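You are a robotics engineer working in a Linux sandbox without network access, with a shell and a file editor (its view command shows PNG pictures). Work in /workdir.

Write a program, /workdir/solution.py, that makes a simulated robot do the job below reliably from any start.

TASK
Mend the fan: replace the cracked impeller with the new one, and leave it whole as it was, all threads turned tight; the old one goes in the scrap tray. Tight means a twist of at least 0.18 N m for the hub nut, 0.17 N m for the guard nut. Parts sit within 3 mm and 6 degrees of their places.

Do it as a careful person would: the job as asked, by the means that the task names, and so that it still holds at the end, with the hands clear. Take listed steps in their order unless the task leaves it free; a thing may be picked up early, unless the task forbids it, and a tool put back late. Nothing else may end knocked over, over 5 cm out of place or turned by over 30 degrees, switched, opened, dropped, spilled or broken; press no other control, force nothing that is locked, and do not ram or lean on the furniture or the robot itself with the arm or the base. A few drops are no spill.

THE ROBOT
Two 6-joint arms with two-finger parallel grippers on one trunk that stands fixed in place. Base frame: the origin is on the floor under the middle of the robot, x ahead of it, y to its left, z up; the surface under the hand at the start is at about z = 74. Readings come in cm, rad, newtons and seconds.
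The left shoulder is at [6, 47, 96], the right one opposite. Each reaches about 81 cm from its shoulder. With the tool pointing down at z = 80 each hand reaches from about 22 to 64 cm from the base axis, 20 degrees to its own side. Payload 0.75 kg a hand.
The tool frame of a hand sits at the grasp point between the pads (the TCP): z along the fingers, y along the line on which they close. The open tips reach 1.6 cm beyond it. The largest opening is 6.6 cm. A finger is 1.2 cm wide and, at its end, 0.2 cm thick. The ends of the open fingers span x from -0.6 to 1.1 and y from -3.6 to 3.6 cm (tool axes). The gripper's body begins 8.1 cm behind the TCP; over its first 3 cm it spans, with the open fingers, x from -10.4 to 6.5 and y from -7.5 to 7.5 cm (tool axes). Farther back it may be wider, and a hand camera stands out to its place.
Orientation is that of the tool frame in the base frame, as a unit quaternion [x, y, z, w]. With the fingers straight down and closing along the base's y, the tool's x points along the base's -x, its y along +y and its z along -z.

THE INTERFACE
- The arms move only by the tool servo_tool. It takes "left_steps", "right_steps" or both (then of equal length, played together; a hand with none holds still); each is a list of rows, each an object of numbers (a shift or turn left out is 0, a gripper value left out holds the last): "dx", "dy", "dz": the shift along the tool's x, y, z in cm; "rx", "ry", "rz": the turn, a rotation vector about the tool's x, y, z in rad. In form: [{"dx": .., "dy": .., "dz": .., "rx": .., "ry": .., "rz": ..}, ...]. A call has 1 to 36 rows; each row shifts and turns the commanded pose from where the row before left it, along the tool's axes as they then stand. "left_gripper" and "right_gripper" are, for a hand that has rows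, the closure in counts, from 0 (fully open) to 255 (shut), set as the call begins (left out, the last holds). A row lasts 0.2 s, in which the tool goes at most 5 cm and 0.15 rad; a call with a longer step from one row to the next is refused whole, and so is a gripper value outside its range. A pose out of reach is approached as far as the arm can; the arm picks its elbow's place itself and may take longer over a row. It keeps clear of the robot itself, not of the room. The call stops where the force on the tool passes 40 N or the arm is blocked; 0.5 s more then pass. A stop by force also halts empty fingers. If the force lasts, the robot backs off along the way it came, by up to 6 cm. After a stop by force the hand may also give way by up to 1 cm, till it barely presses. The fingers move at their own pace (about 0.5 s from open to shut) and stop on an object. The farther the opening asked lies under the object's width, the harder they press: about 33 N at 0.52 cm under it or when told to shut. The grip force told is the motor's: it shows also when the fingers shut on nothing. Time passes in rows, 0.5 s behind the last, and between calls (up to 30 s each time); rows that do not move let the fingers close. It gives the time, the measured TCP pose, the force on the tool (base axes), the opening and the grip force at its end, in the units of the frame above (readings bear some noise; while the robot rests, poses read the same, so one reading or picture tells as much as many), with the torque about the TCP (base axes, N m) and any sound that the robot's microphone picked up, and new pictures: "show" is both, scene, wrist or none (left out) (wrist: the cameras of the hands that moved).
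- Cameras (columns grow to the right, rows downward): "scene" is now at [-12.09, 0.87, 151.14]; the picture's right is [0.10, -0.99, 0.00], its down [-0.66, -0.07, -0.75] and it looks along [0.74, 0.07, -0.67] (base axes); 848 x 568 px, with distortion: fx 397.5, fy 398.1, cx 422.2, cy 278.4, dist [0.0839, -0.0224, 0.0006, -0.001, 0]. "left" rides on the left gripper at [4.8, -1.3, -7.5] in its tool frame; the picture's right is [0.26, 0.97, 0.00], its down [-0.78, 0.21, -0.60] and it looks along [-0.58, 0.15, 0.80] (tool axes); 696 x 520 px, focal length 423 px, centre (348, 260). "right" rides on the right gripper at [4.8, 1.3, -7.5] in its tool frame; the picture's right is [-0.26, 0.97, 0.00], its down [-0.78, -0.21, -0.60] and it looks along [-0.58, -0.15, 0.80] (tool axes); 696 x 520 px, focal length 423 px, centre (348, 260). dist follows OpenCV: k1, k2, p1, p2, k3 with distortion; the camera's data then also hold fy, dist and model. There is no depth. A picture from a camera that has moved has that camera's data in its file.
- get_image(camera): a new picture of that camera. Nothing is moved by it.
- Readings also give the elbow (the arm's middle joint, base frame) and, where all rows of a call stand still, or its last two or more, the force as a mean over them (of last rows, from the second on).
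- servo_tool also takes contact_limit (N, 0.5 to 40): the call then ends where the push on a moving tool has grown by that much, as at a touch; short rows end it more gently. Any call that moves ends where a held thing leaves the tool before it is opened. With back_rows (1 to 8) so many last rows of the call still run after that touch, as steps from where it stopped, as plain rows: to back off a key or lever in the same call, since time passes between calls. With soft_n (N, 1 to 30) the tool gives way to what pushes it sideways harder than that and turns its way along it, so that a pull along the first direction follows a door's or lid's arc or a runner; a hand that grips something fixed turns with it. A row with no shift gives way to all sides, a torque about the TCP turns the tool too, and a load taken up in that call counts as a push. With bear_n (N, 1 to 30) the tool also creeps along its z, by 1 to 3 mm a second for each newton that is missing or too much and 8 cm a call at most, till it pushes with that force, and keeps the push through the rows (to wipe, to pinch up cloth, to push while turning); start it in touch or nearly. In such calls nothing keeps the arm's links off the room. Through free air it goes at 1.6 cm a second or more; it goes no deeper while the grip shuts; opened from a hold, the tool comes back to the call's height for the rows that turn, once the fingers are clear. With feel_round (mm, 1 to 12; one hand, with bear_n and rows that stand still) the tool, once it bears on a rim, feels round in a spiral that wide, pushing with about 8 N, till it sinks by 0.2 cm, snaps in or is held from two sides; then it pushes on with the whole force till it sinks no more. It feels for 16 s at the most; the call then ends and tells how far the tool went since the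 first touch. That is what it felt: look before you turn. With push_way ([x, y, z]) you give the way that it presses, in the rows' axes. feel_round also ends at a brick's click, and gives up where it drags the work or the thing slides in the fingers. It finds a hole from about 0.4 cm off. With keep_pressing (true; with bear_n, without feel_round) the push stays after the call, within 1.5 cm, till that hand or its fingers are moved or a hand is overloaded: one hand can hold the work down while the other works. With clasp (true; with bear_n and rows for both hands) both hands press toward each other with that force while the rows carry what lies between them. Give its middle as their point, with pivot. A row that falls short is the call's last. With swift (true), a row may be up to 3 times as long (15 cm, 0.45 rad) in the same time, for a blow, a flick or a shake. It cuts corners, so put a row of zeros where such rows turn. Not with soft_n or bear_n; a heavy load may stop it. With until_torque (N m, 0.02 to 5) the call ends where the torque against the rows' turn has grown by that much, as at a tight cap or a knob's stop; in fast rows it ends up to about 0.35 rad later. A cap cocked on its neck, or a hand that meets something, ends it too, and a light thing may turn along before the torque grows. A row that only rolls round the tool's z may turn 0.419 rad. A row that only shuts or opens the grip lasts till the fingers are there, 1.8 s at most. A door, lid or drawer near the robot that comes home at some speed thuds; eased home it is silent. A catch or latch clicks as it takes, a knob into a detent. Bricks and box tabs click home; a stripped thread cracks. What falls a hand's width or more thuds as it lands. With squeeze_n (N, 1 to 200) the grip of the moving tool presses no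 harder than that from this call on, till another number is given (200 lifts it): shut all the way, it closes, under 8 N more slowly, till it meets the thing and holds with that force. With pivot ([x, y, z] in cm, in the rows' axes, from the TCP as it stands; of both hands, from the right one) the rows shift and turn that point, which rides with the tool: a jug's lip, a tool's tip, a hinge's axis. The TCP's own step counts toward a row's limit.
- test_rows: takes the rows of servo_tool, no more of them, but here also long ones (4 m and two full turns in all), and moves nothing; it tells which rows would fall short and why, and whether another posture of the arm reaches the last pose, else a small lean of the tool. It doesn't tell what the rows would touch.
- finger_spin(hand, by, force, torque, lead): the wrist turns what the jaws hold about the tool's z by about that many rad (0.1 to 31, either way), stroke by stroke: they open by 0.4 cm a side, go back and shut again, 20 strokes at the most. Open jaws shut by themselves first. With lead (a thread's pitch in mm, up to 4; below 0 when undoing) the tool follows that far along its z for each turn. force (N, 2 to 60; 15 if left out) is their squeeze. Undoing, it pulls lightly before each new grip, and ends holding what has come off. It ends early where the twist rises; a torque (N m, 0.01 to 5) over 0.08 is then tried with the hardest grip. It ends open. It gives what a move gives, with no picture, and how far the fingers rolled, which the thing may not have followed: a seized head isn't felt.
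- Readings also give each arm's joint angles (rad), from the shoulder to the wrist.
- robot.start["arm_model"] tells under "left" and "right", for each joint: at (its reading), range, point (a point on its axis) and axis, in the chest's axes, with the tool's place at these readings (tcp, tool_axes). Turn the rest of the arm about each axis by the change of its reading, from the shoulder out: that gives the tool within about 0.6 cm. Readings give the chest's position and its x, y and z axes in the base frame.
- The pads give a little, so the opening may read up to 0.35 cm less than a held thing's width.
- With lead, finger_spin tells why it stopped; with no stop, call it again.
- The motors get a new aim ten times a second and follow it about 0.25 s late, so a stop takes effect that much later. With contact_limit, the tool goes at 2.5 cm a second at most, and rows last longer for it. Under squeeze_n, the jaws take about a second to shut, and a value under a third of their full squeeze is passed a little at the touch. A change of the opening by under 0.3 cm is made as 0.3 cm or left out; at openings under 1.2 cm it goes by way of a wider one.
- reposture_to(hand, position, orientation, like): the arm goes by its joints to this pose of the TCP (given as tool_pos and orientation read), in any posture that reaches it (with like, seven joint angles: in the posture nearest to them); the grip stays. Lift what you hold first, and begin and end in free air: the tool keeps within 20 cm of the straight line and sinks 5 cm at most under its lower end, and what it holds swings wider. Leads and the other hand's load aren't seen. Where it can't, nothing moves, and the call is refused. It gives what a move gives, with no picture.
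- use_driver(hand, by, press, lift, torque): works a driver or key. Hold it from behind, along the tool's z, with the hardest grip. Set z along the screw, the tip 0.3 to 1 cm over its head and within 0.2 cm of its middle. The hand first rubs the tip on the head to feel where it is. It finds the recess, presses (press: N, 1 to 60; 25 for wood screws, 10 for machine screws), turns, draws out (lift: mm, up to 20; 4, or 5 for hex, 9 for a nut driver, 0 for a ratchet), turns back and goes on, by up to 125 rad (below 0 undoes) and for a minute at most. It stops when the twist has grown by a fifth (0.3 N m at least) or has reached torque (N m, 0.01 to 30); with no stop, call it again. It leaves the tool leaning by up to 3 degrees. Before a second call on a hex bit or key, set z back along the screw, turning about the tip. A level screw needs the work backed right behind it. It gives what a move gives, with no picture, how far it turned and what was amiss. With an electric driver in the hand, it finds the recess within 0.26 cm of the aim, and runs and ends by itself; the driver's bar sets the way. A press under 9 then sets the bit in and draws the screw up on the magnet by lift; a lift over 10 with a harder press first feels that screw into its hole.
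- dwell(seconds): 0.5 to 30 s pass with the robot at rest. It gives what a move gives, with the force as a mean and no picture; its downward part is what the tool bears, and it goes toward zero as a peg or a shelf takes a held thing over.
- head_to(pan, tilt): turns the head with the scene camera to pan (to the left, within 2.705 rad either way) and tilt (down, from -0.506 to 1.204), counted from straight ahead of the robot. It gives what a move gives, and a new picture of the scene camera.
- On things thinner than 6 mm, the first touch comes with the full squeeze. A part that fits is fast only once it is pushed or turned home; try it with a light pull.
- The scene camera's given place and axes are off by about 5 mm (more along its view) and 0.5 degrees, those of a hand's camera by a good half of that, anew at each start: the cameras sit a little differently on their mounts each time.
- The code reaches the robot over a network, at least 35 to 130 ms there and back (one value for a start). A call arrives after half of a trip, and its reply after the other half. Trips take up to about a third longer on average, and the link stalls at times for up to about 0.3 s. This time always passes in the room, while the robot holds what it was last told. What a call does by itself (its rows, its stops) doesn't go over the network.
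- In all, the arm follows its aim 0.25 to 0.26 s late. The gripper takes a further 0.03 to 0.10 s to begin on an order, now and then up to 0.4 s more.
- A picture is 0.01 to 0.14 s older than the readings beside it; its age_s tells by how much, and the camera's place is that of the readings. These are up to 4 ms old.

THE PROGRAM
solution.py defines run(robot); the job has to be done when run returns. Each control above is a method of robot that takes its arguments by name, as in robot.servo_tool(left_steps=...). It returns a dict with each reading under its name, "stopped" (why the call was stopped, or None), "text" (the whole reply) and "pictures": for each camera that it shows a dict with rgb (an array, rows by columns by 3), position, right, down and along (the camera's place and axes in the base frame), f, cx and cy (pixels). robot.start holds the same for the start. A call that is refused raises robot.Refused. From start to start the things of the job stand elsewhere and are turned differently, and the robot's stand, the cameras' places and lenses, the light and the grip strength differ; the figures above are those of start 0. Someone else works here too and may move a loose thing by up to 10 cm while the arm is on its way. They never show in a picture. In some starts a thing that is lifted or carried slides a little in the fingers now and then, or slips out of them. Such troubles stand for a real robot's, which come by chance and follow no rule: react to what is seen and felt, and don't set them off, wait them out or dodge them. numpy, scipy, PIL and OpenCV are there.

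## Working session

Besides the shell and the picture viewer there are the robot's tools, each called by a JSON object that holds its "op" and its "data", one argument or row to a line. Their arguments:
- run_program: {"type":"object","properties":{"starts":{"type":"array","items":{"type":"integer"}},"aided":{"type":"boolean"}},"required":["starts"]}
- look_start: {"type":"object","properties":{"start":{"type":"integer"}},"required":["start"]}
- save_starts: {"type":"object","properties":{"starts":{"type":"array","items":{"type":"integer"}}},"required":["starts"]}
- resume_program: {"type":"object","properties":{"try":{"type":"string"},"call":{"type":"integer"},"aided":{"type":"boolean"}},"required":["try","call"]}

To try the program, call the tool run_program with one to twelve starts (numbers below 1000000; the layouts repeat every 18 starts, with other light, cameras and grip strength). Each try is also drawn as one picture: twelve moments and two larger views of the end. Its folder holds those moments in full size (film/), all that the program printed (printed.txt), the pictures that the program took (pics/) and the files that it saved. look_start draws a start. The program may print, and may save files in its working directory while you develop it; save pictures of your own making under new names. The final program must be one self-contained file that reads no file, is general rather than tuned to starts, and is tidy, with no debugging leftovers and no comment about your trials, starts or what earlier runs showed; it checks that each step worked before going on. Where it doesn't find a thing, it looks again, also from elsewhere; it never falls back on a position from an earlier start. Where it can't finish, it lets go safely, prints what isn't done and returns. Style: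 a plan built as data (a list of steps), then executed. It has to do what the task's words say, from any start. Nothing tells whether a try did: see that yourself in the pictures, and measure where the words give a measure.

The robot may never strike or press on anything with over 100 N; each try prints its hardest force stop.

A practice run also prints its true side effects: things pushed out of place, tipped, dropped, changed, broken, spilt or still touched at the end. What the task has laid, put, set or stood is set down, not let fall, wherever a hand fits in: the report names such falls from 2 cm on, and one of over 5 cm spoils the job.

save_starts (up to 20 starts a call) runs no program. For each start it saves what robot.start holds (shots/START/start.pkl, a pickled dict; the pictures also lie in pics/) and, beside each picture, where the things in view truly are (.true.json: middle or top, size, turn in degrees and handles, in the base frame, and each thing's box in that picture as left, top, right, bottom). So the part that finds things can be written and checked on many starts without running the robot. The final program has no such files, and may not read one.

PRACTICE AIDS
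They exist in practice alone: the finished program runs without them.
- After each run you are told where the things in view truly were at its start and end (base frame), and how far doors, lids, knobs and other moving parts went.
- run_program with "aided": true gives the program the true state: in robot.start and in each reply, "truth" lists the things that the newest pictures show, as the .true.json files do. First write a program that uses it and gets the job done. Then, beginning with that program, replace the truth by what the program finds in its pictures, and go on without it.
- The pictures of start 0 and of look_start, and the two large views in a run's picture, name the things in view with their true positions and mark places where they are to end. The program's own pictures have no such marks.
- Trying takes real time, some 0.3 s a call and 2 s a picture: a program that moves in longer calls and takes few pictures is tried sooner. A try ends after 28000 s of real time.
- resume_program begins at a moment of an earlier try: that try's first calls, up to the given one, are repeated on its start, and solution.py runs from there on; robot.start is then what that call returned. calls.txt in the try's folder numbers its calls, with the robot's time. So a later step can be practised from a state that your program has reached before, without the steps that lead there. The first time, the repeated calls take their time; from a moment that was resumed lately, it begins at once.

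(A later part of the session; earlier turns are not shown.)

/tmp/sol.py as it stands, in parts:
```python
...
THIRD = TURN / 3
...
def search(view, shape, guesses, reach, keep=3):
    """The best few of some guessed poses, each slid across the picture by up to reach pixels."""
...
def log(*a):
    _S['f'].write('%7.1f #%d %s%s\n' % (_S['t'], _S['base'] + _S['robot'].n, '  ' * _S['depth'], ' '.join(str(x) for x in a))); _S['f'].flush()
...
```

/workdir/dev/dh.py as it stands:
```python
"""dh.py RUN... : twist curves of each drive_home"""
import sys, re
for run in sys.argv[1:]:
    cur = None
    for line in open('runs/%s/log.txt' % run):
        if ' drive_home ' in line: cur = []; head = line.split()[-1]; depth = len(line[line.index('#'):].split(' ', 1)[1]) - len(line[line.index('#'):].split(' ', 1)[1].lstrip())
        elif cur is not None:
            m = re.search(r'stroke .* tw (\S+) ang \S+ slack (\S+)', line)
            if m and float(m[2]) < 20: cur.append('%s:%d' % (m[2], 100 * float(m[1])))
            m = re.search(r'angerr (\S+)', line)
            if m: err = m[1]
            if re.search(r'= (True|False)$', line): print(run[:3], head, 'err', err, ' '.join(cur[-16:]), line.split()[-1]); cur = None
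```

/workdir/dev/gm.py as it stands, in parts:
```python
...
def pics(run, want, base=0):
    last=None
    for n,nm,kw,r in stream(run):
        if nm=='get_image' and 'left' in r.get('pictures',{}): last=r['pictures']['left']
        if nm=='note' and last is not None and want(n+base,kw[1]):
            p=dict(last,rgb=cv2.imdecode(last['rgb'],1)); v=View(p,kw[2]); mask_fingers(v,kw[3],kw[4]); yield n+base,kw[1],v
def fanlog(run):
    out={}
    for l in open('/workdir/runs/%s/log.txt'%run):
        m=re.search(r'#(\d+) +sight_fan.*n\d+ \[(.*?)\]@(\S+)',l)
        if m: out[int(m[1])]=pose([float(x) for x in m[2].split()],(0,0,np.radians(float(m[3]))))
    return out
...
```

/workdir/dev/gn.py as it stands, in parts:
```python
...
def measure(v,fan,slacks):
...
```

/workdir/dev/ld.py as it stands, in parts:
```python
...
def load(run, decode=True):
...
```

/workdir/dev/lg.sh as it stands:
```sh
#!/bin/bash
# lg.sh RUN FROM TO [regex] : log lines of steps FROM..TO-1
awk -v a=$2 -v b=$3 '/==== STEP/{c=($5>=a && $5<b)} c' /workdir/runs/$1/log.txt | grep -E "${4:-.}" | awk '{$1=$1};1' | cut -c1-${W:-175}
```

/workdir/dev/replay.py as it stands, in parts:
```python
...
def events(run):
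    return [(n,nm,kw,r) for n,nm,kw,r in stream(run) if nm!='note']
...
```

View /workdir/runs/059_start50/film.png

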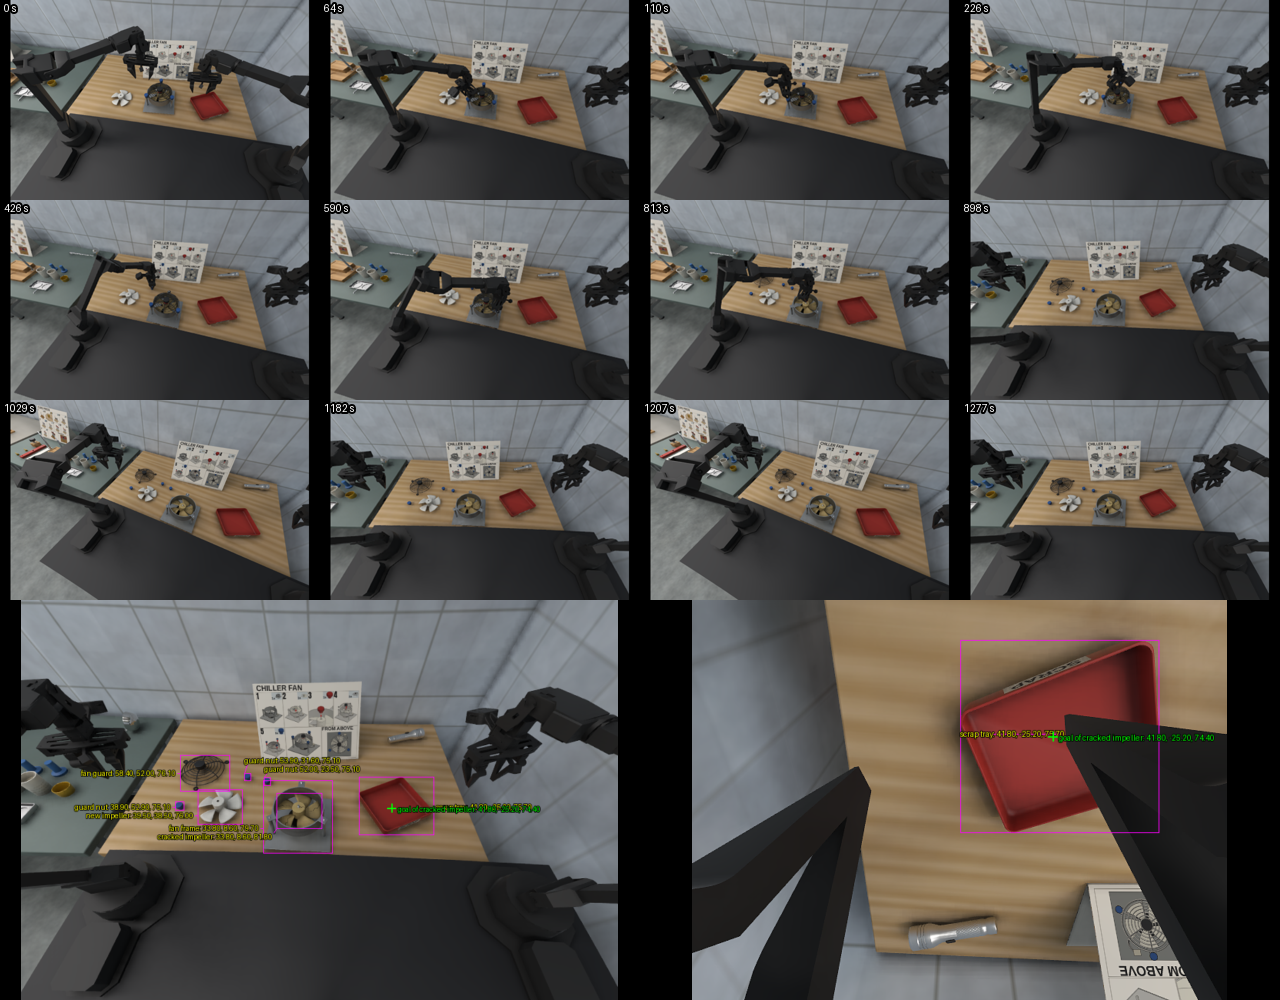

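```bash
cd /workdir && W=250 dev/lg.sh 059_start50 12 13 | awk '$1>813 && $1<850' | cut -c1-330 | sed 's/stopped in row/row/g; s/the commanded pose is now the measured one//g' | head -16; grep -h "REPLY" runs/05[349]_start*/log.txt | grep -c "left the tool"; for r in runs/05[349]_start*; do grep -B3 "REPLY.*left the tool" $r/log.txt | grep -v "handy\|parking" | sed 's/(left hand): the held.*\] p / p /; s/(right hand): the held.*\] p / p /' | awk -v r=${r:5} '{$1=$1; print r, $0}' | cut -c1-150; done
```

```text
813.7 #538 pull L 2.40 0.30 6 [-0.01 0.02 1. ] = False p [33.46 8.71 89.06] F [ 0.6 0.2 -1.9] w 2.83
813.7 #539 sight_load L = sup 0.89 n28 held [0.02 0.03 2.79]@152 tilt 0.4 w 2.83
813.7 #539 = True
813.7 #539 park hub nut
813.7 #539 take L hub nut
813.7 #539 set_down L hub nut
813.7 #539 hover L hub nut
813.7 #539 parking_spot hub nut () = [36.75 61.43 73.9 ]@0
813.7 #539 handy_turn L hub nut [36.75 61.43 73.9 ]@0 [0.02 0.03 2.79]@152 -2.29 = (0,3.14)
819.4 #540 REPLY row 21 (left hand): the held thing left the tool;  ['heard: thud, thud\nrow 21 (left hand): the held thing left the tool; '] p 
819.4 #540 !! travel Trouble('the hub nut slipped out of the fingers')
819.4 #540 back_off False
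820.4 #541 REPLY None ['heard: thud'] p [36.95 61.17 88.07] F [-0.9 -0.4 -0.1] w 1.00
823.1 #543 find_fan L
828.9 #544 travel L [ 33.74 7.99 101.66]@125 93.40 3.20 = p [ 33.64 8.28 101.03] F [-1.6 2.7 -1. ] w 3.20
828.9 #545 sight_fan L 72 turns=(-0.08,0,0.08) lifts=(-1,0,1) = sup 0.87 n231 [33.92 7.66 73.84]@-3 tilt 1.4 true [33.8, 8.6] y-1.0 t0
12
053_start22 935.9 #652 pull L 3.00 1.00 15 [-0.04 -0.03 1. ] = False p [45.12 40.76 80.96] F [ 0.1 -0.1 -2.7] w 4.28
053_start22 935.9 #653 sight_load L = sup 0.89 n155 held [-0.12 -0.01 4.74]@1 tilt 2.0 w 4.28
053_start22 935.9 #653 = True
053_start22 937.3 #654 REPLY stopped in row 4 p [45.45 40.71 91.11] F [ 0.3 0. -1.3] w 0.00
053_start23 604.5 #411 fetch L guard None
053_start23 604.5 #411 = [36.88 63.37 74.04]@0
053_start23 607.3 #412 REPLY stopped in row 8 p [35.51 32.27 95.54] F [ 2.5 -0.4 1. ] w 0.00
053_start29 950.4 #634 pull L 3.00 1.00 15 [-0.01 0.02 1. ] = False p [38.95 56.45 79.01] F [ 0.5 -0.8 -2.1] w 2.81
053_start29 950.4 #635 sight_load L = sup 0.86 n28 held [-0.14 -0. 2.88]@-111 tilt 2.0 w 2.81
053_start29 950.4 #635 = True
053_start29 952.7 #636 REPLY stopped in row 8 p [37.96 46.16 93.63] F [ 2.8 -0.2 0.5] w 0.00
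053_start32 543.2 #375 fetch L guard nut2 -2.80
053_start32 543.2 #375 = [39.54 53.47 73.71]@0
053_start32 548.0 #376 REPLY stopped in row 20 p [39.78 53.18 83.26] F [-0.4 0.5 1.4] w 0.00
054_start28 766.2 #511 sight_load L = sup 0.91 n143 held [-0.53 -0.03 4.72]@-47 tilt 3.1 w 4.28
054_start28 766.2 #511 = True
054_start28 769.3 #512 REPLY stopped in row 6 p [64.13 48.6 92.22] F [-5.6 -0.5 -0.6] w 0.00
054_start35 613.1 #407 hover L guard
054_start35 616.6 #408 REPLY stopped in row 9 p [37.43 36.39 95.3 ] F [ 2.2 -0.6 -0.5] w 1.79
054_start36 927.8 #575 sight_load L = sup 0.89 n151 held [-0.05 -0.01 4.57]@-55 tilt 1.2 w 4.29
054_start36 927.8 #575 = True
054_start36 931.1 #576 REPLY stopped in row 7 p [53.17 44.24 92.86] F [-0.1 0.2 0.6] w 0.00
059_start39 422.0 #328 travel L [56.8 42.51 83.38]@-48 93.63 None = p [56.95 42.24 83.99] F [ 1.2 -0.5 0.5] w 2.30
059_start39 423.4 #331 REPLY stopped in row 1 p [56.86 42.26 80.22] F [0.7 0.2 0.4] w 0.00
059_start39 --
059_start39 555.3 #401 settle L [56.64 43.2 76.28]@56 0.12 = miss [0.05 0.04 0.01] lag [0.01 0.05 0.47]
059_start39 555.3 #402 sight L guard nut0 = sup 0.86 n63 [57.73 44.85 74.39]@-123 ang 2266 slack 2266 headerr -6 true [57.1, 43.6, 75.1] y153.0 t68 of
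059_start39 556.4 #403 lift L guard nut0 7.00 1.00 15
059_start39 563.4 #409 REPLY stopped in row 3 p [56.23 43.27 81.44] F [ 0.3 0.4 -1.4] w 0.00
059_start43 1490.3 #991 pull L 3.00 1.00 15 [0. 0. 1.] = False p [38.94 54.19 79.03] F [ 0.3 -0.1 -1.7] w 2.33
059_start43 1490.3 #992 sight_load L = sup 1.00 n24 held [-0.15 0.04 3.06]@175 tilt 1.5 w 2.33
059_start43 1490.3 #992 = True
059_start43 1493.8 #993 REPLY stopped in row 14 p [31.58 23.74 93.38] F [-2.3 2.7 -0.4] w 0.00
059_start50 647.8 #449 hover L guard
059_start50 651.2 #450 REPLY stopped in row 5 p [38.26 16.37 95.13] F [-0.1 0.3 0. ] w 0.00
059_start50 --
059_start50 813.7 #539 hover L hub nut
059_start50 819.4 #540 REPLY stopped in row 21 p [36.95 61.2 88.08] F [-0.2 -0.3 0.9] w 0.00
```

```bash
cd /workdir && python3 dev/dh.py 059_start48 059_start52 | cut -c1-130; python3 dev/dh.py 059_start37 059_start53 059_start54 059_start40 059_start42 059_start43 059_start49 | cut -c1-130
```

```text
059 nut0 err -0 6:9 3:16 -0:20 -3:28 -4:38 -6:38 -6:47 False
059 nut1 err 0 11:2 8:9 4:8 1:14 -2:15 -5:16 -9:25 -11:31 -14:38 True
059 nut2 err 1 7:7 4:14 1:13 -3:20 -6:30 -9:41 -12:33 -10:39 -11:42 -12:45 False
059 nut0 err -1 9:7 5:14 2:15 -2:17 -5:23 -8:30 -10:38 -11:41 -11:48 False
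059 nut1 err -0 11:7 8:10 4:9 1:13 -2:19 -5:20 -9:23 -11:37 -14:41 -14:41 True
059 nut2 err 0 -8:27 -11:27 -12:31 -12:42 -13:43 -14:37 -14:23 -14:32 -13:33 -13:41 -13:42 -14:26 -14:27 -14:28 -14:11 -14:18 True
059 nut0 err 0 11:7 8:13 4:15 1:18 -2:23 -6:30 -8:39 -8:46 False
059 nut1 err -0 11:5 7:12 3:11 0:17 -3:20 -7:20 -9:26 -12:30 -14:39 -14:40 True
059 nut2 err 0 8:5 5:7 2:11 -2:13 -5:22 -8:40 -11:41 -12:34 -11:33 -13:51 False
059 nut2 err 1 14:4 10:6 7:7 3:10 0:11 -3:10 -7:13 -10:20 -13:31 -14:34 True
059 nut0 err 0 16:5 7:10 4:11 0:9 -4:16 -7:21 -10:28 -13:28 -14:28 True
059 nut1 err 1 17:10 8:14 4:10 1:16 -3:13 -6:16 -9:28 -12:32 -14:33 True
059 nut0 err 0 9:9 5:12 2:14 -1:16 -5:21 -8:25 -12:44 -14:56 True
059 nut1 err 1 12:4 8:6 5:11 2:11 -1:16 -5:16 -8:24 -12:28 -14:31 True
059 nut2 err -0 7:7 4:10 0:12 -3:20 -6:30 -8:32 -8:42 -8:57 False
059 nut0 err -1 7:7 4:15 0:10 -3:19 -6:24 -10:30 -13:44 -14:49 True
059 nut1 err -0 6:6 3:12 -0:12 -3:16 -7:19 -10:24 -13:30 -14:31 True
059 nut2 err -1 10:6 6:13 3:6 -0:18 -4:22 -7:36 -9:39 -9:43 -10:52 False
059 nut0 err 0 12:6 8:6 5:14 2:16 -2:23 -5:18 -9:34 -11:43 -13:51 True
059 nut1 err 0 7:7 4:12 0:15 -3:16 -6:23 -10:24 -13:31 -14:35 True
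059 nut2 err 1 11:6 8:8 5:9 1:10 -3:11 -5:25 -8:36 -9:39 -9:52 False
059 nut0 err 1 11:10 9:6 5:14 2:13 -2:17 -5:28 -8:41 -11:56 False
059 nut1 err -2 7:6 4:13 -0:13 -3:21 -7:19 -10:27 -13:24 -13:42 True
059 nut2 err -1 12:8 9:8 5:4 2:11 -2:13 -5:12 -8:22 -12:22 -14:28 -14:28 True
059 nut0 err 1 8:8 5:11 1:11 -2:20 -5:27 -8:40 -11:49 False
059 nut1 err -1 11:13 8:11 4:14 1:14 -3:19 -6:17 -10:28 -12:35 -14:36 -14:43 -14:40 True
059 nut2 err -0 7:6 3:9 -0:10 -3:12 -7:16 -11:21 -14:27 -14:32 True
059 nut0 err -0 11:6 8:12 5:12 1:10 -2:22 -6:22 -9:42 -12:40 -13:52 True
059 nut1 err -1 8:6 4:9 1:13 -3:18 -6:19 -9:26 -12:38 -14:40 -14:39 True
059 nut2 err 1 7:4 4:5 1:12 -3:17 -6:14 -10:19 -13:27 -14:27 -18:28 -17:43 True
059 nut0 err 1 10:7 7:8 4:14 0:13 -3:25 -4:22 -8:26 -12:30 -14:33 -14:35 -14:37 -14:36 -14:36 True
059 nut1 err 0 11:6 8:7 5:7 1:11 -2:15 -5:22 -8:23 -12:26 -14:34 True
059 nut2 err -1 7:6 3:12 -0:12 -3:18 -7:22 -10:26 -10:51 True
059 nut0 err -0 12:7 9:12 5:9 2:15 -1:19 -5:19 -8:23 -11:40 -14:53 True
059 nut1 err 0 7:10 4:12 1:15 -3:15 -6:25 -9:37 -12:49 True
059 nut2 err -1 7:4 4:7 0:9 -3:13 -6:17 -10:22 -13:27 -14:43 True
059 nut0 err -1 11:7 8:12 5:12 1:16 -2:19 -5:21 -9:25 -11:31 -13:32 -14:35 -14:36 -14:38 -14:38 True
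059 nut1 err 0 7:9 4:13 1:15 -3:19 -6:21 -9:27 -12:41 -14:55 True
059 nut2 err -1 7:6 4:12 0:17 -3:17 -6:20 -9:30 -12:47 True
059 nut0 err 0 7:8 4:10 0:14 -3:16 -7:21 -10:27 -13:36 -14:42 -14:43 -14:43 True
059 nut1 err -0 7:6 3:11 -0:13 -3:14 -7:19 -10:32 -13:38 -14:45 True
059 nut2 err 0 6:5 3:12 -0:12 -3:13 -7:20 -10:23 -13:27 -16:52 True
059 nut0 err -1 12:6 8:8 5:9 2:15 -2:18 -5:23 -9:22 -11:28 -14:49 True
059 nut1 err 0 7:3 3:7 -1:17 -3:16 -6:21 -10:28 -12:37 -14:28 -14:34 -14:32 True
059 nut2 err -1 8:10 4:10 1:9 -2:15 -6:18 -9:19 -12:37 -14:42 -14:52 True
059 nut1 err 0 15:7 6:13 2:13 -1:11 -4:16 -7:21 -11:26 -14:32 True
059 nut0 err 1 12:8 8:7 5:10 2:12 -2:14 -5:19 -9:24 -10:28 -14:36 True
059 nut1 err 0 11:10 8:7 5:13 1:15 -2:15 -5:18 -9:26 -12:26 -14:35 True
059 nut2 err 78 8:8 4:9 1:13 -2:16 -5:18 -9:33 -10:33 -12:36 -11:39 -10:51 True
059 nut0 err 1 11:6 8:6 5:17 1:15 -2:22 -5:27 -9:28 -13:32 -14:28 True
059 nut1 err 1 8:8 4:9 1:16 -3:18 -6:17 -9:23 -12:39 -14:41 True
059 nut2 err -1 9:9 5:12 2:16 -1:16 -5:22 -8:28 -12:41 -14:44 -15:40 -13:47 True
```

```bash
cd /workdir && cat > dev/wl.py <<'E'
"""wl.py RUN... : each wind with the parks before it and the stalls after it"""
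import sys, re, pickle, numpy as np
for run in sys.argv[1:]:
    f = open('runs/%s/rec.pkl' % run, 'rb'); calls = []
    while True:
        try: name, kw, r = pickle.load(f)
        except EOFError: break
        if name != 'note': calls.append({k: v for k, v in r.items() if k.startswith('left')} | dict(rows=len(kw.get('left_steps', []))))
    slack = {}; fan = None; out = None
    for line in open('runs/%s/log.txt' % run):
        m = re.search(r'sight  L guard nut(\d).* slack (\S+) angerr (\S+)', line)
        if m: slack[int(m[1])] = int(m[2])
        m = re.search(r'sight_fan .* true \[(.*), (.*)\] y(\S+)', line)
        if m:
            new = np.array([float(x) for x in m.groups()])
            if out and out[-1] == 'moved': out.append('%s' % (new - fan).round(1))
            fan = new
        if ' wind_guard ' in line:
            if out: print(*out)
            out = [run[4:], 'W' + line.split()[-1], 'at %.0f,%.0f' % tuple(fan[:2]), 'parks', [slack[k] for k in range(3)]]
        if ' leave_knob ' in line and out and len(out) == 5:
            n = int(line.split()[1][1:]); a, b = calls[n - 1], calls[n]
            out += ['tq %.2f F%s roll %.1f' % (b['left_torque'][2], b['left_wrist_force'], np.degrees(b['left_joint angles'][6] - a['left_joint angles'][6])), 'moved']
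        if ' drive_home ' in line: k = int(line.split()[-1][-1])
        if re.search(r'#\d+     ?= (True|False)$', line) and out and len(out) > 5: out.append('%d' % slack[k])
    print(*out)
E
python3 dev/wl.py 059_start48 059_start52 059_start37 059_start53 059_start54 059_start40 059_start42 059_start43 059_start49
```

```text
start48 W1 at 33,13 parks [16, 14, 17] tq -0.26 F[-2.6, 3.8, 0.9] roll 8.4 moved [-0.5  0.2 -1. ]
start48 W1 at 32,13 parks [17, 15, 18] tq -0.23 F[-0.1, 0.5, 0.0] roll 8.0 moved [-0.3  0.1 -2. ]
start48 W1 at 32,13 parks [20, 15, 17] tq -0.35 F[-1.1, 2.6, -0.2] roll 8.1 moved [-0.4  0.3 -2. ]
start48 W-1 at 31,13 parks [21, 15, 20] tq 0.36 F[-1.8, 1.7, 0.2] roll -8.6 moved [-0.1  0.4  1. ]
start48 W1 at 31,14 parks [15, 15, 17] tq -0.22 F[-1.6, 2.3, 2.4] roll 8.5 moved [-0.3  0.3 -1. ]
start48 W1 at 30,15 parks [15, 17, 19] tq -0.28 F[-0.8, 2.9, -0.2] roll 8.3 moved [-0.4  0.4 -2. ]
start48 W1 at 30,15 parks [14, 16, 22] tq -0.23 F[-2.2, 2.9, 2.2] roll 8.1 moved [-0.5  0.2 -1. ]
start52 W1 at 34,9 parks [13, 16, 16] tq -0.15 F[-1.7, -0.1, 0.3] roll 8.4 moved [-0.5  0.3 -2. ]
start52 W1 at 33,10 parks [17, 14, 15] tq -0.44 F[-2.2, 2.6, -0.7] roll 8.1 moved [-0.6  0.3 -2. ]
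start52 W1 at 33,10 parks [20, 17, 15] tq -0.34 F[-2.2, 0.9, 3.4] roll 8.1 moved [-0.4  0.2 -1. ]
start37 W1 at 32,9 parks [13, 15, 15] tq -0.25 F[1.2, -1.1, 0.1] roll 8.3 moved [-0.3  0.2  1. ]
start53 W1 at 35,14 parks [14, 16, 17] tq -0.37 F[-1.4, 0.5, 4.2] roll 8.1 moved [-0.4  0.1 -1. ]
start54 W1 at 34,13 parks [15, 17, 16] tq -0.59 F[-1.2, 3.1, 0.3] roll 8.3 moved [-0.3  0.2 -2. ]
start40 W1 at 34,10 parks [15, 16, 15] tq -0.25 F[-1.6, 0.4, 0.8] roll 8.6 moved [-0.3  0.2  0. ]
start42 W1 at 34,12 parks [15, 16, 17] tq -0.37 F[-1.9, 1.3, 0.7] roll 8.3 moved [-0.3  0.2 -2. ]
start43 W1 at 32,10 parks [15, 16, 18] tq -0.49 F[-1.5, 1.0, -0.7] roll 8.3 moved [-0.2  0.2  2. ]
start49 W1 at 34,12 parks [13, 16, 18] tq -0.21 F[-0.5, 1.3, 1.6] roll 8.2 moved [-0.2  0.2 -1. ]
```

```bash
cd /workdir && cat dev/gm.py dev/gn.py; python3 dev/gn.py 058_start31 "[0.050,0.007,-0.0005]"; python3 dev/gn.py 057_start31 "[0.050,0.007,-0.0005]"
```

```text
"""offline: guard offset relative to the nuts in recorded pictures"""
import sys,re,pickle,glob; sys.path.insert(0,'/workdir/dev')
import numpy as np, cv2
exec(''.join(open(f).read()+'\n' for f in sorted(glob.glob('/workdir/src/p[1-6]*.py'))))
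from pv import stream
np.set_printoptions(precision=3,suppress=True,linewidth=200)
def pics(run, want, base=0):
    last=None
    for n,nm,kw,r in stream(run):
        if nm=='get_image' and 'left' in r.get('pictures',{}): last=r['pictures']['left']
        if nm=='note' and last is not None and want(n+base,kw[1]):
            p=dict(last,rgb=cv2.imdecode(last['rgb'],1)); v=View(p,kw[2]); mask_fingers(v,kw[3],kw[4]); yield n+base,kw[1],v
def fanlog(run):
    out={}
    for l in open('/workdir/runs/%s/log.txt'%run):
        m=re.search(r'#(\d+) +sight_fan.*n\d+ \[(.*?)\]@(\S+)',l)
        if m: out[int(m[1])]=pose([float(x) for x in m[2].split()],(0,0,np.radians(float(m[3]))))
    return out
def offset(view, fan, slacks=(0,0,0)):
    nuts=together(*(mounted(post(k,D.nut_seat+s/3600),guard_nut) for k,s in enumerate(slacks)))
    fan=refine([(view,together(plate,guard,nuts))],fan,FAN_DOUBT,(12,8,6,4,3,2,2)).pose
    g=refine([(view,guard)],fan,(.3,.3,1e-3,1e-5,1e-5,.03),(4,3,2,2))
    ts=[]
    for k,s in enumerate(slacks):
        T=fan@post(k,D.nut_seat+s/3600)
        f=refine([(view,guard_nut)],T,(.3,.3,1e-3,1e-5,1e-5,1e-5),(4,3,2,2))
        d=(inverse(f.pose)@g.pose@post(k))[:2,3]
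        ts.append(d if f.count>20 and f.support>.6 else d*np.nan)
    return np.array(ts),g.support
if __name__=='__main__':
    for run in sorted(glob.glob('/workdir/runs/054*')):
        run=run.split('/')[-1]; fans=fanlog(run)
        for n,tag,v in pics(run,lambda n,t:'find_fan' in t):
            if n in fans:
                ts,s=offset(v,fans[n]); print(run,n,'u',ts[:,0],'t',ts[:,1],'%.2f'%s); break
"""offline: guard motion between gauge pictures of a run"""
import sys; sys.path.insert(0,'/workdir/dev')
from gm import *
def gauges(run):
    last=None
    for n,nm,kw,r in stream(run):
        if nm=='get_image' and 'left' in r.get('pictures',{}): last=r['pictures']['left']
        if nm=='note' and kw[0]=='gauge':
            v=View(dict(last,rgb=cv2.imdecode(last['rgb'],1)),kw[2]); mask_fingers(v,kw[3],kw[4]); yield kw[1],v,kw[5],kw[6]
def corners(eye):
    out=[]
    for k in range(3):
        e=lug(apply(inverse(post(k)),eye)); e=only(e,np.arange(len(e.points))<30)
        e=only(e,~behind(apply(inverse(post(k)),eye),e.points,1.4,10.1,12.9)); out.append(placed(post(k),e))
    return joined(out)
def measure(v,fan,slacks):
    nuts=together(*(mounted(post(k,D.nut_seat+s/3600),guard_nut) for k,s in enumerate(slacks)))
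    fan=locate(v,together(plate,guard,nuts),fan,FAN_DOUBT,30,(-.05,0,.05)).pose
    g=fan
    for reach in (4,3,2,2,2):
        o1,c1,w1,s1=v.match(together(plate,nuts,corners),fan,reach); o2,c2,w2,s2=v.match(guard,g,reach)
        R=fan[:3,:3]; ex=np.c_[s2[:,:3]@R[:,:2],s2[:,3:]@R[:,2]]
        A=np.r_[np.c_[s1,np.zeros((len(s1),3))],np.c_[s2,ex]]; o=np.r_[o1,o2]; c=np.r_[c1*w1,c2*w2]; x=np.zeros(9)
        for sc in (1.5,1,.7,.7):
            w=c/(1+((o-A@x)/sc)**2); x=np.linalg.solve(A.T@(A*w[:,None])+1e-3*np.eye(9),A.T@(w*o))
        rel=inverse(fan)@g@pose((x[6],x[7],0),(0,0,x[8])); fan=nudged(fan,x[:6]); g=fan@rel
    return np.array([rel[0,3],rel[1,3],heading(rel)]),fan
if __name__=='__main__':
    rows=[(tag,measure(v,fan,sl)[0]) for tag,v,fan,sl in gauges(sys.argv[1])]
    zero=np.array(eval(sys.argv[2])) if len(sys.argv)>2 else np.mean([r for t,r in rows[1:4]],0); print('zero',zero*[1,1,9.9])
    for tag,r in rows:
        r=r-zero; u=np.array([r[0]*np.cos(k*THIRD)+r[1]*np.sin(k*THIRD) for k in range(3)])
        t=np.array([-r[0]*np.sin(k*THIRD)+r[1]*np.cos(k*THIRD) for k in range(3)])+9.9*r[2]
        print('%-12s u %4.0f %4.0f %4.0f  t %4.0f %4.0f %4.0f  rot %4.0f'%(tag,*1000*u,*1000*t,9900*r[2]))
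zero [ 0.05   0.007 -0.005]
before       u    6    0   -6  t -102 -113 -102  rot -106
wind+1       u  -26   25    1  t   27   28  -16  rot   13
home         u  -22   26   -3  t   28   22  -16  rot   12
before       u  -19   21   -2  t   30   27   -6  rot   17
wind-1       u   10  -25   15  t -100  -75  -57  rot  -77
before       u    6    5  -11  t -104 -123 -112  rot -113
wind+1       u  -10   -0   10  t  -30  -12  -30  rot  -24
home         u   -5    3    2  t  -24  -20  -30  rot  -25
zero [ 0.05   0.007 -0.005]
up           u    5  -98   94  t -116   46   55  rot   -5
push0        u -127   61   66  t   -3  112 -108  rot    0
push1        u   25 -116   91  t -118   40   83  rot    1
push2        u   79   43 -122  t   94 -117   19  rot   -1
twist+       u    1   -1    1  t  121  122  123  rot  122
twist-       u   -0   -0    0  t -125 -125 -125  rot -125
wind+        u  108  -37  -71  t   19 -105   82  rot   -2
push0        u -123   73   50  t   12   98 -115  rot   -2
park0        u -120   65   55  t    2   97 -111  rot   -4
push1        u   22 -116   94  t -127   36   74  rot   -5
park1        u   22 -115   93  t -118   43   81  rot    2
push2        u   13   -5   -8  t -110 -125 -102  rot -112
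park2        u    7    4  -11  t  -99 -118 -107  rot -108
twist+       u    0   21  -21  t  -70 -107 -107  rot  -95
push2        u    1   20  -20  t  -75 -110 -109  rot  -98
wind+        u   -7    3    5  t  -47  -39  -51  rot  -46
push2        u   -7    2    5  t  -55  -46  -58  rot  -53
twist+orbit  u   -8    4    3  t  -48  -42  -55  rot  -48
n1 4         u   -5    5    0  t  -47  -46  -55  rot  -49
n1 home      u    1    4   -5  t  -42  -50  -48  rot  -47
to2          u  -10    8    2  t  -41  -38  -55  rot  -45
to0          u   -6    2    4  t  -45  -37  -49  rot  -44
n2 home      u   -7    5    2  t  -48  -45  -56  rot  -50
n0 home      u  -10    7    2  t  -37  -33  -50  rot  -40
```

```bash
cd /workdir && cat > dev/go.py <<'E'
"""offline: what each wind did to the guard, from the pictures before and after it"""
import sys; sys.path.insert(0,'/workdir/dev')
from gn import *
for run in sys.argv[1:]:
    fans = fanlog(run); events = []; cur = None; slack = {}
    for l in open('/workdir/runs/%s/log.txt' % run):
        m = re.search(r'sight  L guard nut(\d).* slack (\S+) angerr', l)
        if m: slack[int(m[1])] = int(m[2])
        if ' wind_guard ' in l: cur = [l.split()[-1], [slack[k] for k in range(3)]]
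        elif cur and ' sight_fan ' in l:
            cur.append(int(l.split()[1][1:]))
            if len(cur) == 5: events.append(cur); cur = None
    want = {n for e in events for n in e[2:]}
    V = {n: v for n, tag, v in pics(run, lambda n, t: n in want)}
    for sense, sl, *ns in events:
        rs = [measure(V[n], fans[n], sl)[0] for n in ns]
        def show(r):
            u = np.array([r[0]*np.cos(k*THIRD)+r[1]*np.sin(k*THIRD) for k in range(3)])
            return 'u %4.0f %4.0f %4.0f rot %4.0f' % (*1000*u, 9900*r[2])
        print(run[4:], sense, sl, 'before', show(rs[0]), '| same', show(rs[1]-rs[0]), '| change', show(rs[2]-rs[0]))
E
python3 dev/go.py 059_start48 059_start52 059_start37 059_start53 059_start54 059_start40 059_start42 059_start43 059_start49
```

```text
start48 1 [16, 14, 17] before u   73  -55  -18 rot  -60 | same u  -17   32  -15 rot  -33 | change u    6   -4   -2 rot    7
start48 1 [17, 15, 18] before u   83  -58  -25 rot  -62 | same u  -17    8    9 rot  -17 | change u   -9    9    0 rot   49
start48 1 [20, 15, 17] before u    8   37  -45 rot  -87 | same u   34  -50   16 rot   50 | change u   75 -101   26 rot   41
start48 -1 [21, 15, 20] before u    8   29  -38 rot -122 | same u   41 -100   59 rot   98 | change u   63  -86   22 rot   47
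start48 1 [15, 15, 17] before u   81  -54  -28 rot  -54 | same u  -14   31  -17 rot  -32 | change u  -27   18    9 rot   70
start48 1 [15, 17, 19] before u   62  -42  -20 rot   31 | same u  -46   43    3 rot  -29 | change u  -13   24  -11 rot  -10
start48 1 [14, 16, 22] before u   49  -16  -33 rot   21 | same u  -20   17    3 rot   -8 | change u   15  -17    2 rot  -17
start52 1 [13, 16, 16] before u  107   19 -125 rot -164 | same u -106  -19  125 rot  164 | change u -150  -30  180 rot  207
start52 1 [17, 14, 15] before u    7   -2   -5 rot   -5 | same u   -6    3    4 rot    5 | change u  -52   -9   61 rot   42
start52 1 [20, 17, 15] before u   10    1  -10 rot   -1 | same u   -9    0    9 rot   -0 | change u  -47   -2   49 rot   51
start37 1 [13, 15, 15] before u   92  -31  -61 rot -138 | same u  -93   32   61 rot  137 | change u  -96   14   83 rot  168
start53 1 [14, 16, 17] before u   84  -46  -38 rot  -43 | same u  -27   -1   28 rot    1 | change u  -33   27    6 rot   87
start54 1 [15, 17, 16] before u  103  -63  -40 rot  -49 | same u  -67  133  -66 rot -127 | change u  -40   25   15 rot   89
start40 1 [15, 16, 15] before u   34  -32   -2 rot -105 | same u  -35   32    3 rot  105 | change u  -72   31   42 rot  145
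start42 1 [15, 16, 17] before u   62    1  -62 rot  -61 | same u  -10    3    6 rot  -10 | change u    0  -29   29 rot   82
start43 1 [15, 16, 18] before u    6    4  -11 rot  -86 | same u   -6   -4   10 rot   86 | change u  207 -334  127 rot -199
start49 1 [13, 16, 18] before u   87  -45  -41 rot  -39 | same u  -12   20   -8 rot  -34 | change u   12  -14    2 rot   95
```

```bash
cd /workdir && W=180 dev/lg.sh 059_start48 14 15 "sight_load|sight_fan|tap|lower|!!|STEP|feel_for|let_go|set_down" | sed -n '1,70p' | cut -c1-150
```

```text
838.2 #570 ==== STEP 14 fit the new impeller
847.6 #573 sight_fan L 60 turns=(-0.05,0,0.05) = sup 0.99 n99 [32.4 11.04 74.22]@-28 tilt 2.5 true [33.1, 12.3] y-27.0 t0
851.7 #576 sight_fan L = sup 0.66 n88 [32.54 11.55 74.15]@-30 tilt 2.2 true [33.1, 12.3] y-27.0 t0
881.5 #592 sight_load L = sup 0.90 n154 held [-0.12 -0.02 4.66]@-12 tilt 1.2 w 4.21
889.2 #594 sight_load L = sup 0.93 n157 held [-0.18 -0.01 4.66]@-9 tilt 3.8 w 4.19
894.8 #598 sight_load L = sup 0.93 n155 held [-0.11 -0.02 5.08]@-6 tilt 4.4 w 4.16
894.8 #598 sight_fan L 18 (0.20,0.20,0.10,0.00,0.00,0.02) = sup 0.64 n46 [32.43 11.58 74.07]@-28 tilt 2.2 true [33.1, 12.3] y-27.0 t0
894.8 #598 feel_for [32.6 11.35 90.27]@126 0.12 0.20 0.90
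898.5 #599 tap L [32.6 11.35 90.27]@126 = [ 0. -0.07 -0.03] p [32.6 11.28 90.24] F [0.5 0.8 8.3] w 4.16
901.9 #600 tap L [32.6 11.47 90.27]@126 = [-0.01 0.01 -0.2 ] p [32.59 11.48 90.07] F [0.4 1.8 3.4] w 4.16
907.7 #607 lower L 1.20 0.18 3 [-0.02 0.03 -1. ] = False p [32.55 11.69 88.76] F [0.4 1.2 1.3] w 4.16
912.6 #613 lower L 6 0.30 4 [-0.02 0.03 -1. ] = True p [32.63 11.8 87.28] F [-1.1 4.3 6.1] w 4.16
912.6 #614 sight_load L = sup 0.93 n155 held [-0.03 -0.02 5.09]@-6 tilt 3.4 w 4.16
917.2 #617 lower L 6 0.30 4 [-0.02 0.03 -1. ] = True p [32.61 11.83 86.84] F [-1.1 6.3 10.4] w 4.16
917.2 #618 sight_load L = sup 0.91 n155 held [-0.12 -0.02 5.09]@-6 tilt 2.3 w 4.16
921.9 #621 lower L 6 0.30 4 [-0.02 0.03 -1. ] = True p [32.61 11.88 86.33] F [-1.5 5.8 9.7] w 4.16
921.9 #622 sight_load L = sup 0.92 n155 held [-0.19 -0.02 5.08]@-6 tilt 1.2 w 4.16
926.5 #625 lower L 6 0.30 4 [-0.02 0.03 -1. ] = True p [32.59 11.94 85.61] F [-0.9 6.6 9.2] w 4.16
926.5 #626 sight_load L = sup 0.87 n155 held [-0.29 -0.03 5.06]@-6 tilt 0.2 w 4.16
929.7 #627 !! push_home Trouble("the new impeller doesn't go home")
931.5 #628 ==== STEP 14 fit the new impeller
933.2 #630 sight_load L = sup 0.90 n157 held [-0.44 -0.05 5.03]@-6 tilt 1.0 w 4.16
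935.2 #632 sight_load L = sup 0.91 n158 held [-0.44 -0.05 5.04]@-6 tilt 2.1 w 4.16
935.2 #632 sight_fan L 18 (0.20,0.20,0.10,0.00,0.00,0.02) = sup 0.58 n57 [32.45 11.43 74.11]@-30 tilt 2.1 true [33.1, 12.3] y-27.0 t0
935.2 #632 feel_for [32.71 11.14 90.28]@115 0.12 0.20 0.90
938.8 #633 tap L [32.71 11.14 90.28]@115 = [-0.14 -0.07 -0.12] p [32.57 11.07 90.16] F [ 0.5 -0.4 7.1] w 4.16
942.2 #634 tap L [32.77 11.18 90.28]@115 = [-0.07 -0.04 -0.12] p [32.7 11.14 90.16] F [0.3 0.3 6.5] w 4.16
945.6 #635 tap L [32.87 11.18 90.28]@115 = [-0.03 -0.11 -0.1 ] p [32.84 11.07 90.18] F [0.3 0.3 8.8] w 4.16
949.0 #636 tap L [32.73 11.32 90.28]@115 = [-0.15 -0.11 -0.11] p [32.58 11.21 90.17] F [-0.1 -0.1 6.5] w 4.16
952.4 #637 tap L [32.81 11.32 90.28]@115 = [ 0.05 -0.03 -0.1 ] p [32.86 11.29 90.18] F [1.4 0.1 8.7] w 4.16
955.8 #638 tap L [32.71 10.9 90.28]@115 = [-0.14 -0.08 -0.1 ] p [32.57 10.82 90.18] F [0.6 0.2 6.8] w 4.16
959.2 #639 tap L [32.67 11.38 90.28]@115 = [ 0.01 -0.05 -0.21] p [32.68 11.33 90.07] F [-0.1 0.7 2.4] w 4.16
965.0 #646 lower L 1.20 0.18 3 [-0.02 0.03 -1. ] = False p [32.63 11.54 88.71] F [-0.1 1.9 1.4] w 4.16
969.0 #651 lower L 6 0.30 4 [-0.02 0.03 -1. ] = True p [32.69 11.63 87.61] F [-0.6 5.1 8.8] w 4.16
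969.0 #652 sight_load L = sup 0.94 n156 held [-0.32 -0.04 5.05]@-6 tilt 4.5 w 4.16
972.8 #654 lower L 6 0.30 4 [-0.02 0.03 -1. ] = True p [32.66 11.72 86.93] F [0.6 3.1 4.3] w 4.16
972.8 #655 sight_load L = sup 0.92 n158 held [-0.45 -0.04 5.03]@-6 tilt 2.6 w 4.16
977.4 #658 lower L 6 0.30 4 [-0.02 0.03 -1. ] = True p [32.65 11.74 86.78] F [-1.4 5.4 8. ] w 4.16
977.4 #659 sight_load L = sup 0.93 n157 held [-0.47 -0.04 5.03]@-6 tilt 2.4 w 4.16
982.8 #663 lower L 6 0.30 4 [-0.02 0.03 -1. ] = True p [32.65 11.82 85.88] F [-1.5 7. 9.5] w 4.16
982.8 #664 sight_load L = sup 0.88 n159 held [-0.59 -0.04 5.02]@-6 tilt 0.5 w 4.16
985.8 #665 !! push_home Trouble("the new impeller doesn't go home")
987.6 #666 ==== STEP 14 fit the new impeller
989.6 #668 sight_load L = sup 0.91 n159 held [-0.75 -0.05 4.96]@-6 tilt 1.9 w 4.16
995.2 #672 sight_load L = sup 0.89 n158 held [-0.75 -0.05 4.97]@-6 tilt 2.2 w 4.16
995.2 #672 sight_fan L 18 (0.20,0.20,0.10,0.00,0.00,0.02) = sup 0.90 n24 [32.35 11.41 74.02]@-29 tilt 2.1 true [33.1, 12.3] y-27.0 t0
995.2 #672 feel_for [32.69 11.04 90.16]@96 0.12 0.20 0.90
998.9 #673 tap L [32.69 11.04 90.16]@96 = [-0.01 -0.04 -0.07] p [32.68 11. 90.09] F [ 1. -0.2 8.3] w 4.16
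1002.4 #674 tap L [32.75 11.16 90.16]@96 = [-0.01 0.15 -0.18] p [32.74 11.31 89.98] F [-0.2 1.4 3.4] w 4.16
1008.1 #681 lower L 1.20 0.18 3 [-0.02 0.03 -1. ] = False p [32.68 11.39 88.67] F [0.1 2.6 1.7] w 4.16
1010.6 #684 lower L 6 0.30 4 [-0.02 0.03 -1. ] = True p [32.68 11.48 87.94] F [-0.6 2.6 6.4] w 4.16
1010.6 #685 sight_load L = sup 0.93 n157 held [-0.54 -0.05 5.02]@-6 tilt 5.5 w 4.16
1010.6 #685 !! push_home Trouble("the new impeller doesn't go home")
1012.5 #686 set_down L new impeller
1028.8 #692 sight_load L = sup 0.93 n163 held [-0.54 -0.03 5.24]@-5 tilt 0.6 w 4.16
1036.3 #701 lower L 5.50 0.30 6 = True p [47.52 71.13 79.42] F [-2.4 -0.4 7.2] w 4.16
1036.3 #701 let_go L
1047.6 #706 sight_fan L 72 turns=(-0.08,0,0.08) lifts=(-1,0,1) = sup 0.93 n164 [32.22 10.65 74.05]@-28 tilt 3.2 true [33.1, 12.3] y-27.0 t0
1047.6 #706 ==== STEP 14 fit the new impeller
1050.9 #708 sight_fan L 60 turns=(-0.05,0,0.05) = sup 0.95 n109 [32.44 10.93 74.16]@-28 tilt 3.1 true [33.1, 12.3] y-27.0 t0
1053.0 #710 sight_fan L = sup 0.99 n84 [32.52 11.03 74.15]@-28 tilt 2.8 true [33.1, 12.3] y-27.0 t0
1084.0 #725 sight_load L = sup 0.91 n146 held [-0.04 -0.02 4.76]@-91 tilt 4.7 w 4.29
1096.4 #728 sight_load L = sup 0.90 n146 held [-0.04 -0.02 4.76]@-92 tilt 1.6 w 4.29
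1102.0 #732 sight_load L = sup 0.90 n146 held [-0.05 -0.02 4.76]@-91 tilt 2.8 w 4.29
1102.0 #732 sight_fan L 18 (0.20,0.20,0.10,0.00,0.00,0.02) = sup 0.93 n32 [32.65 11.18 74.15]@-28 tilt 2.8 true [33.1, 12.3] y-27.0 t0
1102.0 #732 feel_for [32.9 11.88 90.02]@-119 0.12 0.20 0.90
1105.8 #733 tap L [32.9 11.88 90.02]@-119 = [-0.03 0.09 -0.22] p [32.87 11.97 89.8 ] F [-0.3 -0.1 0. ] w 4.29
1111.5 #740 lower L 1.20 0.18 3 [-0.02 -0.05 -1. ] = False p [32.84 11.84 88.6 ] F [-0.4 -0.2 0.3] w 4.29
1122.2 #753 lower L 6 0.30 4 [-0.02 -0.05 -1. ] = True p [32.84 11.72 84.88] F [-0.5 4.6 9.5] w 4.29
1122.2 #754 sight_load L = sup 0.87 n146 held [-0.04 -0.02 4.75]@-92 tilt 2.6 w 4.29
```

```bash
cd /workdir && W=180 dev/lg.sh 059_start53 18 21 "sight_load|tap|lower|!!|STEP|feel_for|pull|stroke.*False" | cut -d' ' -f2- | cut -c1-110 | awk '/STEP/{c++} {print}' | sed -n '1,200p' | grep -v "sight_load" | sed 's/ w 2.[0-9]*$//' | head -90
```

```text
#823 ==== STEP 18 screw on guard nut 1
#840 pull L 3.00 1.00 15 [0. 0. 1.] = False p [36.66 36.68 79.04] F [-0.2 0.2 -2.8]
#857 lower L 1.50 0.10 3 = True p [42.8 7.79 87.94] F [ 0.2 -1.2 3.7]
#857 feel_for [43.42 7.67 87.94]@-112 0.06 0.11 0.12
#858 tap L [43.42 7.67 87.94]@-112 = [-0. 0.02 0.05] p [43.42 7.69 87.99] F [1.6 0.1 9.9]
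#859 tap L [43.42 7.59 87.94]@-112 = [-0.09 0.08 -0.11] p [43.33 7.67 87.83] F [0.8 1.2 4.4]
#861 stroke guard nut0 -1.64 False = tw 0.09 ang 2128 slack 2064 F [0. 0.7 5. ]
#863 stroke guard nut0 -1.64 False = tw 0.07 ang 2034 slack 1970 F [-0.5 1. 4.7]
#865 stroke guard nut0 -1.64 False = tw 0.05 ang 1939 slack 1875 F [-2.8 3.7 5.2]
#873 pull L 2.10 0.30 6 = True p [43.34 7.65 87.75] F [-1. 1.3 10.4]
#905 ==== STEP 19 screw on guard nut 2
#921 pull L 3.00 1.00 15 [0. 0. 1.] = False p [38.87 55.42 79.15] F [-0.8 0.6 -0.5]
#935 lower L 1.50 0.10 3 = True p [35.82 22.95 88.1 ] F [-1.3 1.4 6.1]
#935 feel_for [35.36 22.95 88.1 ]@-80 0.06 0.11 0.12
#936 tap L [35.36 22.95 88.1 ]@-80 = [-0.03 -0.04 -0.09] p [35.33 22.91 88.01] F [-2.1 1. 7. ]
#937 tap L [35.4 22.99 88.1 ]@-80 = [ 0.01 -0. -0.04] p [35.41 22.99 88.06] F [-1.5 0.9 8.8]
#938 tap L [35.3 23.01 88.1 ]@-80 = [-0.03 -0.03 -0.21] p [35.27 22.98 87.89] F [1.1 0.9 7. ]
#940 stroke guard nut1 -1.80 False = tw 0.07 ang 2029 slack 2055 F [ 1.5 -1.6 3.3]
#942 stroke guard nut1 -1.80 False = tw 0.04 ang 1926 slack 1953 F [-0.1 -1.6 4.7]
#944 stroke guard nut1 -1.80 False = tw 0.03 ang 1823 slack 1849 F [-1.9 1.4 8.7]
#951 pull L 2.10 0.30 6 = True p [35.06 23.04 87.8 ] F [-2.3 1. 11.2]
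#977 ==== STEP 20 screw on guard nut 3
#995 pull L 3.00 1.00 15 [0. 0. 1.] = False p [46.01 59.51 78.89] F [ 0.5 0. -2.3]
#1011 lower L 1.50 0.10 3 = True p [25.57 8.23 87.83] F [-0.4 1.4 3.7]
#1011 feel_for [26.18 8.13 87.83]@-113 0.06 0.11 0.12
#1012 tap L [26.18 8.13 87.83]@-113 = [-0.16 -0.01 -0.02] p [26.02 8.12 87.81] F [-0.2 0.6 4.7]
#1013 tap L [26.19 8.13 87.83]@-113 = [-0.18 -0.03 -0.06] p [26.01 8.1 87.77] F [-1. 0.4 4.5]
#1014 tap L [26.19 8.13 87.83]@-113 = [-0.17 0. -0.06] p [26.02 8.13 87.77] F [-1.4 1.8 4.7]
#1015 tap L [26.19 8.13 87.83]@-113 = [-0.03 -0.01 -0.05] p [26.16 8.12 87.78] F [-0.7 2.1 4.2]
#1016 tap L [26.24 8.16 87.83]@-113 = [-0.06 0.04 0.02] p [26.18 8.2 87.85] F [-1.3 0.9 4.5]
#1017 tap L [26.26 8.08 87.83]@-113 = [-0.06 -0. 0.01] p [26.2 8.08 87.84] F [-0.8 -1. 4. ]
#1018 tap L [26.29 8.15 87.83]@-113 = [-0.04 0.05 0.01] p [26.25 8.2 87.84] F [-1.7 1.1 5.8]
#1019 tap L [26.3 8.08 87.83]@-113 = [-0.02 0.08 0.03] p [26.28 8.16 87.86] F [-0.7 0.9 4.3]
#1020 tap L [26.13 8.01 87.83]@-113 = [ 0.02 0.05 -0.02] p [26.15 8.06 87.81] F [-1.7 1.2 4.3]
#1021 tap L [26.28 8.03 87.83]@-113 = [-0.08 0.02 -0.02] p [26.2 8.05 87.81] F [-1.9 1.3 4.8]
#1022 tap L [26.1 8.24 87.83]@-113 = [-0.02 0.05 0.04] p [26.08 8.29 87.87] F [-1.4 1.4 5. ]
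#1022 !! feel_for Trouble("the guard nut doesn't find its place")
#1023 ==== STEP 20 screw on guard nut 3
#1040 lower L 1.50 0.10 3 = True p [26.67 8.24 88.14] F [-0.3 0.1 4. ]
#1040 feel_for [26.31 8.56 88.14]@-124 0.06 0.11 0.12
#1041 tap L [26.31 8.56 88.14]@-124 = [-0.19 -0.01 -0.17] p [26.12 8.55 87.97] F [-1. 0.2 3.5]
#1043 stroke guard nut2 -1.67 False = tw 0.08 ang 1904 slack 2063 F [ 2.3 -6.9 0.5]
#1045 stroke guard nut2 -1.67 False = tw 0.09 ang 1806 slack 1965 F [-1.8 -4.7 5.5]
#1047 stroke guard nut2 -1.67 False = tw 0.10 ang 1711 slack 1869 F [-4.9 4.3 7. ]
#1055 pull L 2.10 0.30 6 = False p [25.64 8.92 88.48] F [-1. 0. -0.8]
#1055 !! start_thread Trouble("the thread of the guard nut hasn't taken")
#1056 ==== STEP 20 screw on guard nut 3
#1072 lower L 1.50 0.10 3 = True p [25.33 8.79 88.25] F [-1.2 0.4 4.3]
#1072 feel_for [26.06 8.68 88.25]@-118 0.06 0.11 0.12
#1073 tap L [26.06 8.68 88.25]@-118 = [-0.15 -0.04 -0.05] p [25.91 8.64 88.2 ] F [-0.6 0.3 3.9]
#1074 tap L [26.07 8.68 88.25]@-118 = [-0.14 -0.06 -0.07] p [25.93 8.62 88.18] F [-0.4 0.8 3.2]
#1075 lower L 0.42 0.10 3 [ 0.07 -0.02 -1. ] = True p [25.89 8.59 88.08] F [-0.6 0. 8. ]
#1077 stroke guard nut2 -1.70 False = tw 0.05 ang 1541 slack 2060 F [-0.6 -0.9 5.2]
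#1079 stroke guard nut2 -1.70 False = tw 0.01 ang 1443 slack 1963 F [-1. -0.5 1.4]
#1081 stroke guard nut2 -1.70 False = tw 0.13 ang 1345 slack 1864 F [-3.1 8.4 12.6]
#1089 pull L 2.10 0.30 6 = False p [25.84 9.33 88.26] F [-1.4 0.5 -1.7]
#1089 !! start_thread Trouble("the thread of the guard nut hasn't taken")
#1104 lower L 5.50 0.30 6 = True p [42.36 34.11 77.1 ] F [-3.1 3. 13.1]
#1109 ==== STEP 20 screw on guard nut 3
#1125 pull L 3.00 1.00 15 [0. 0. 1.] = False p [41.87 34.24 78.75] F [ 0.2 0. -1.6]
#1140 lower L 1.50 0.10 3 = True p [26.21 7.99 87.87] F [ 0.6 -0.5 3.5]
#1140 feel_for [25.9 8.23 87.87]@-114 0.06 0.11 0.12
#1141 tap L [25.9 8.23 87.87]@-114 = [-0.13 -0.06 -0.1 ] p [25.77 8.17 87.77] F [-0.3 0. 3.7]
#1142 tap L [25.91 8.23 87.87]@-114 = [-0. 0.08 -0.05] p [25.91 8.31 87.82] F [-0.2 1.4 4.2]
#1143 tap L [25.91 8.19 87.87]@-114 = [-0.07 0.05 -0.03] p [25.84 8.24 87.84] F [-1.1 0.8 3.8]
#1144 tap L [25.94 8.18 87.87]@-114 = [-0.01 0.05 -0.05] p [25.93 8.23 87.82] F [-0.6 0.4 4.6]
#1145 tap L [25.92 8.13 87.87]@-114 = [-0.05 0.02 -0.1 ] p [25.87 8.15 87.77] F [-0.9 0.2 3.7]
#1146 tap L [26. 8.17 87.87]@-114 = [ 0.02 0.06 -0.03] p [26.02 8.23 87.84] F [-0.8 1.7 3.9]
#1147 tap L [25.97 8.12 87.87]@-114 = [ 0.05 0.07 -0.04] p [26.02 8.19 87.83] F [0.1 0.5 3.8]
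#1148 tap L [25.94 8.09 87.87]@-114 = [-0. 0.09 -0.04] p [25.94 8.18 87.83] F [-0.5 1.1 4.2]
#1149 tap L [25.8 8.33 87.87]@-114 = [-0.06 -0.01 -0.22] p [25.74 8.32 87.65] F [ 0.3 -1.1 2.1]
#1152 lower L 0.42 0.10 3 [ 0.08 -0.02 -1. ] = True p [25.65 8.3 87.59] F [-2. 0. 6.]
#1154 stroke guard nut2 -1.73 False = tw 0.09 ang 1224 slack 2059 F [-0.1 -3.5 3.9]
#1156 stroke guard nut2 -1.73 False = tw 0.09 ang 1123 slack 1959 F [-2.3 -2.7 5.5]
#1158 stroke guard nut2 -1.73 False = tw 0.09 ang 1023 slack 1859 F [-3.1 0.9 7.2]
#1166 pull L 2.10 0.30 6 = True p [25.28 8.51 87.36] F [-6.4 6.2 12.2]
```

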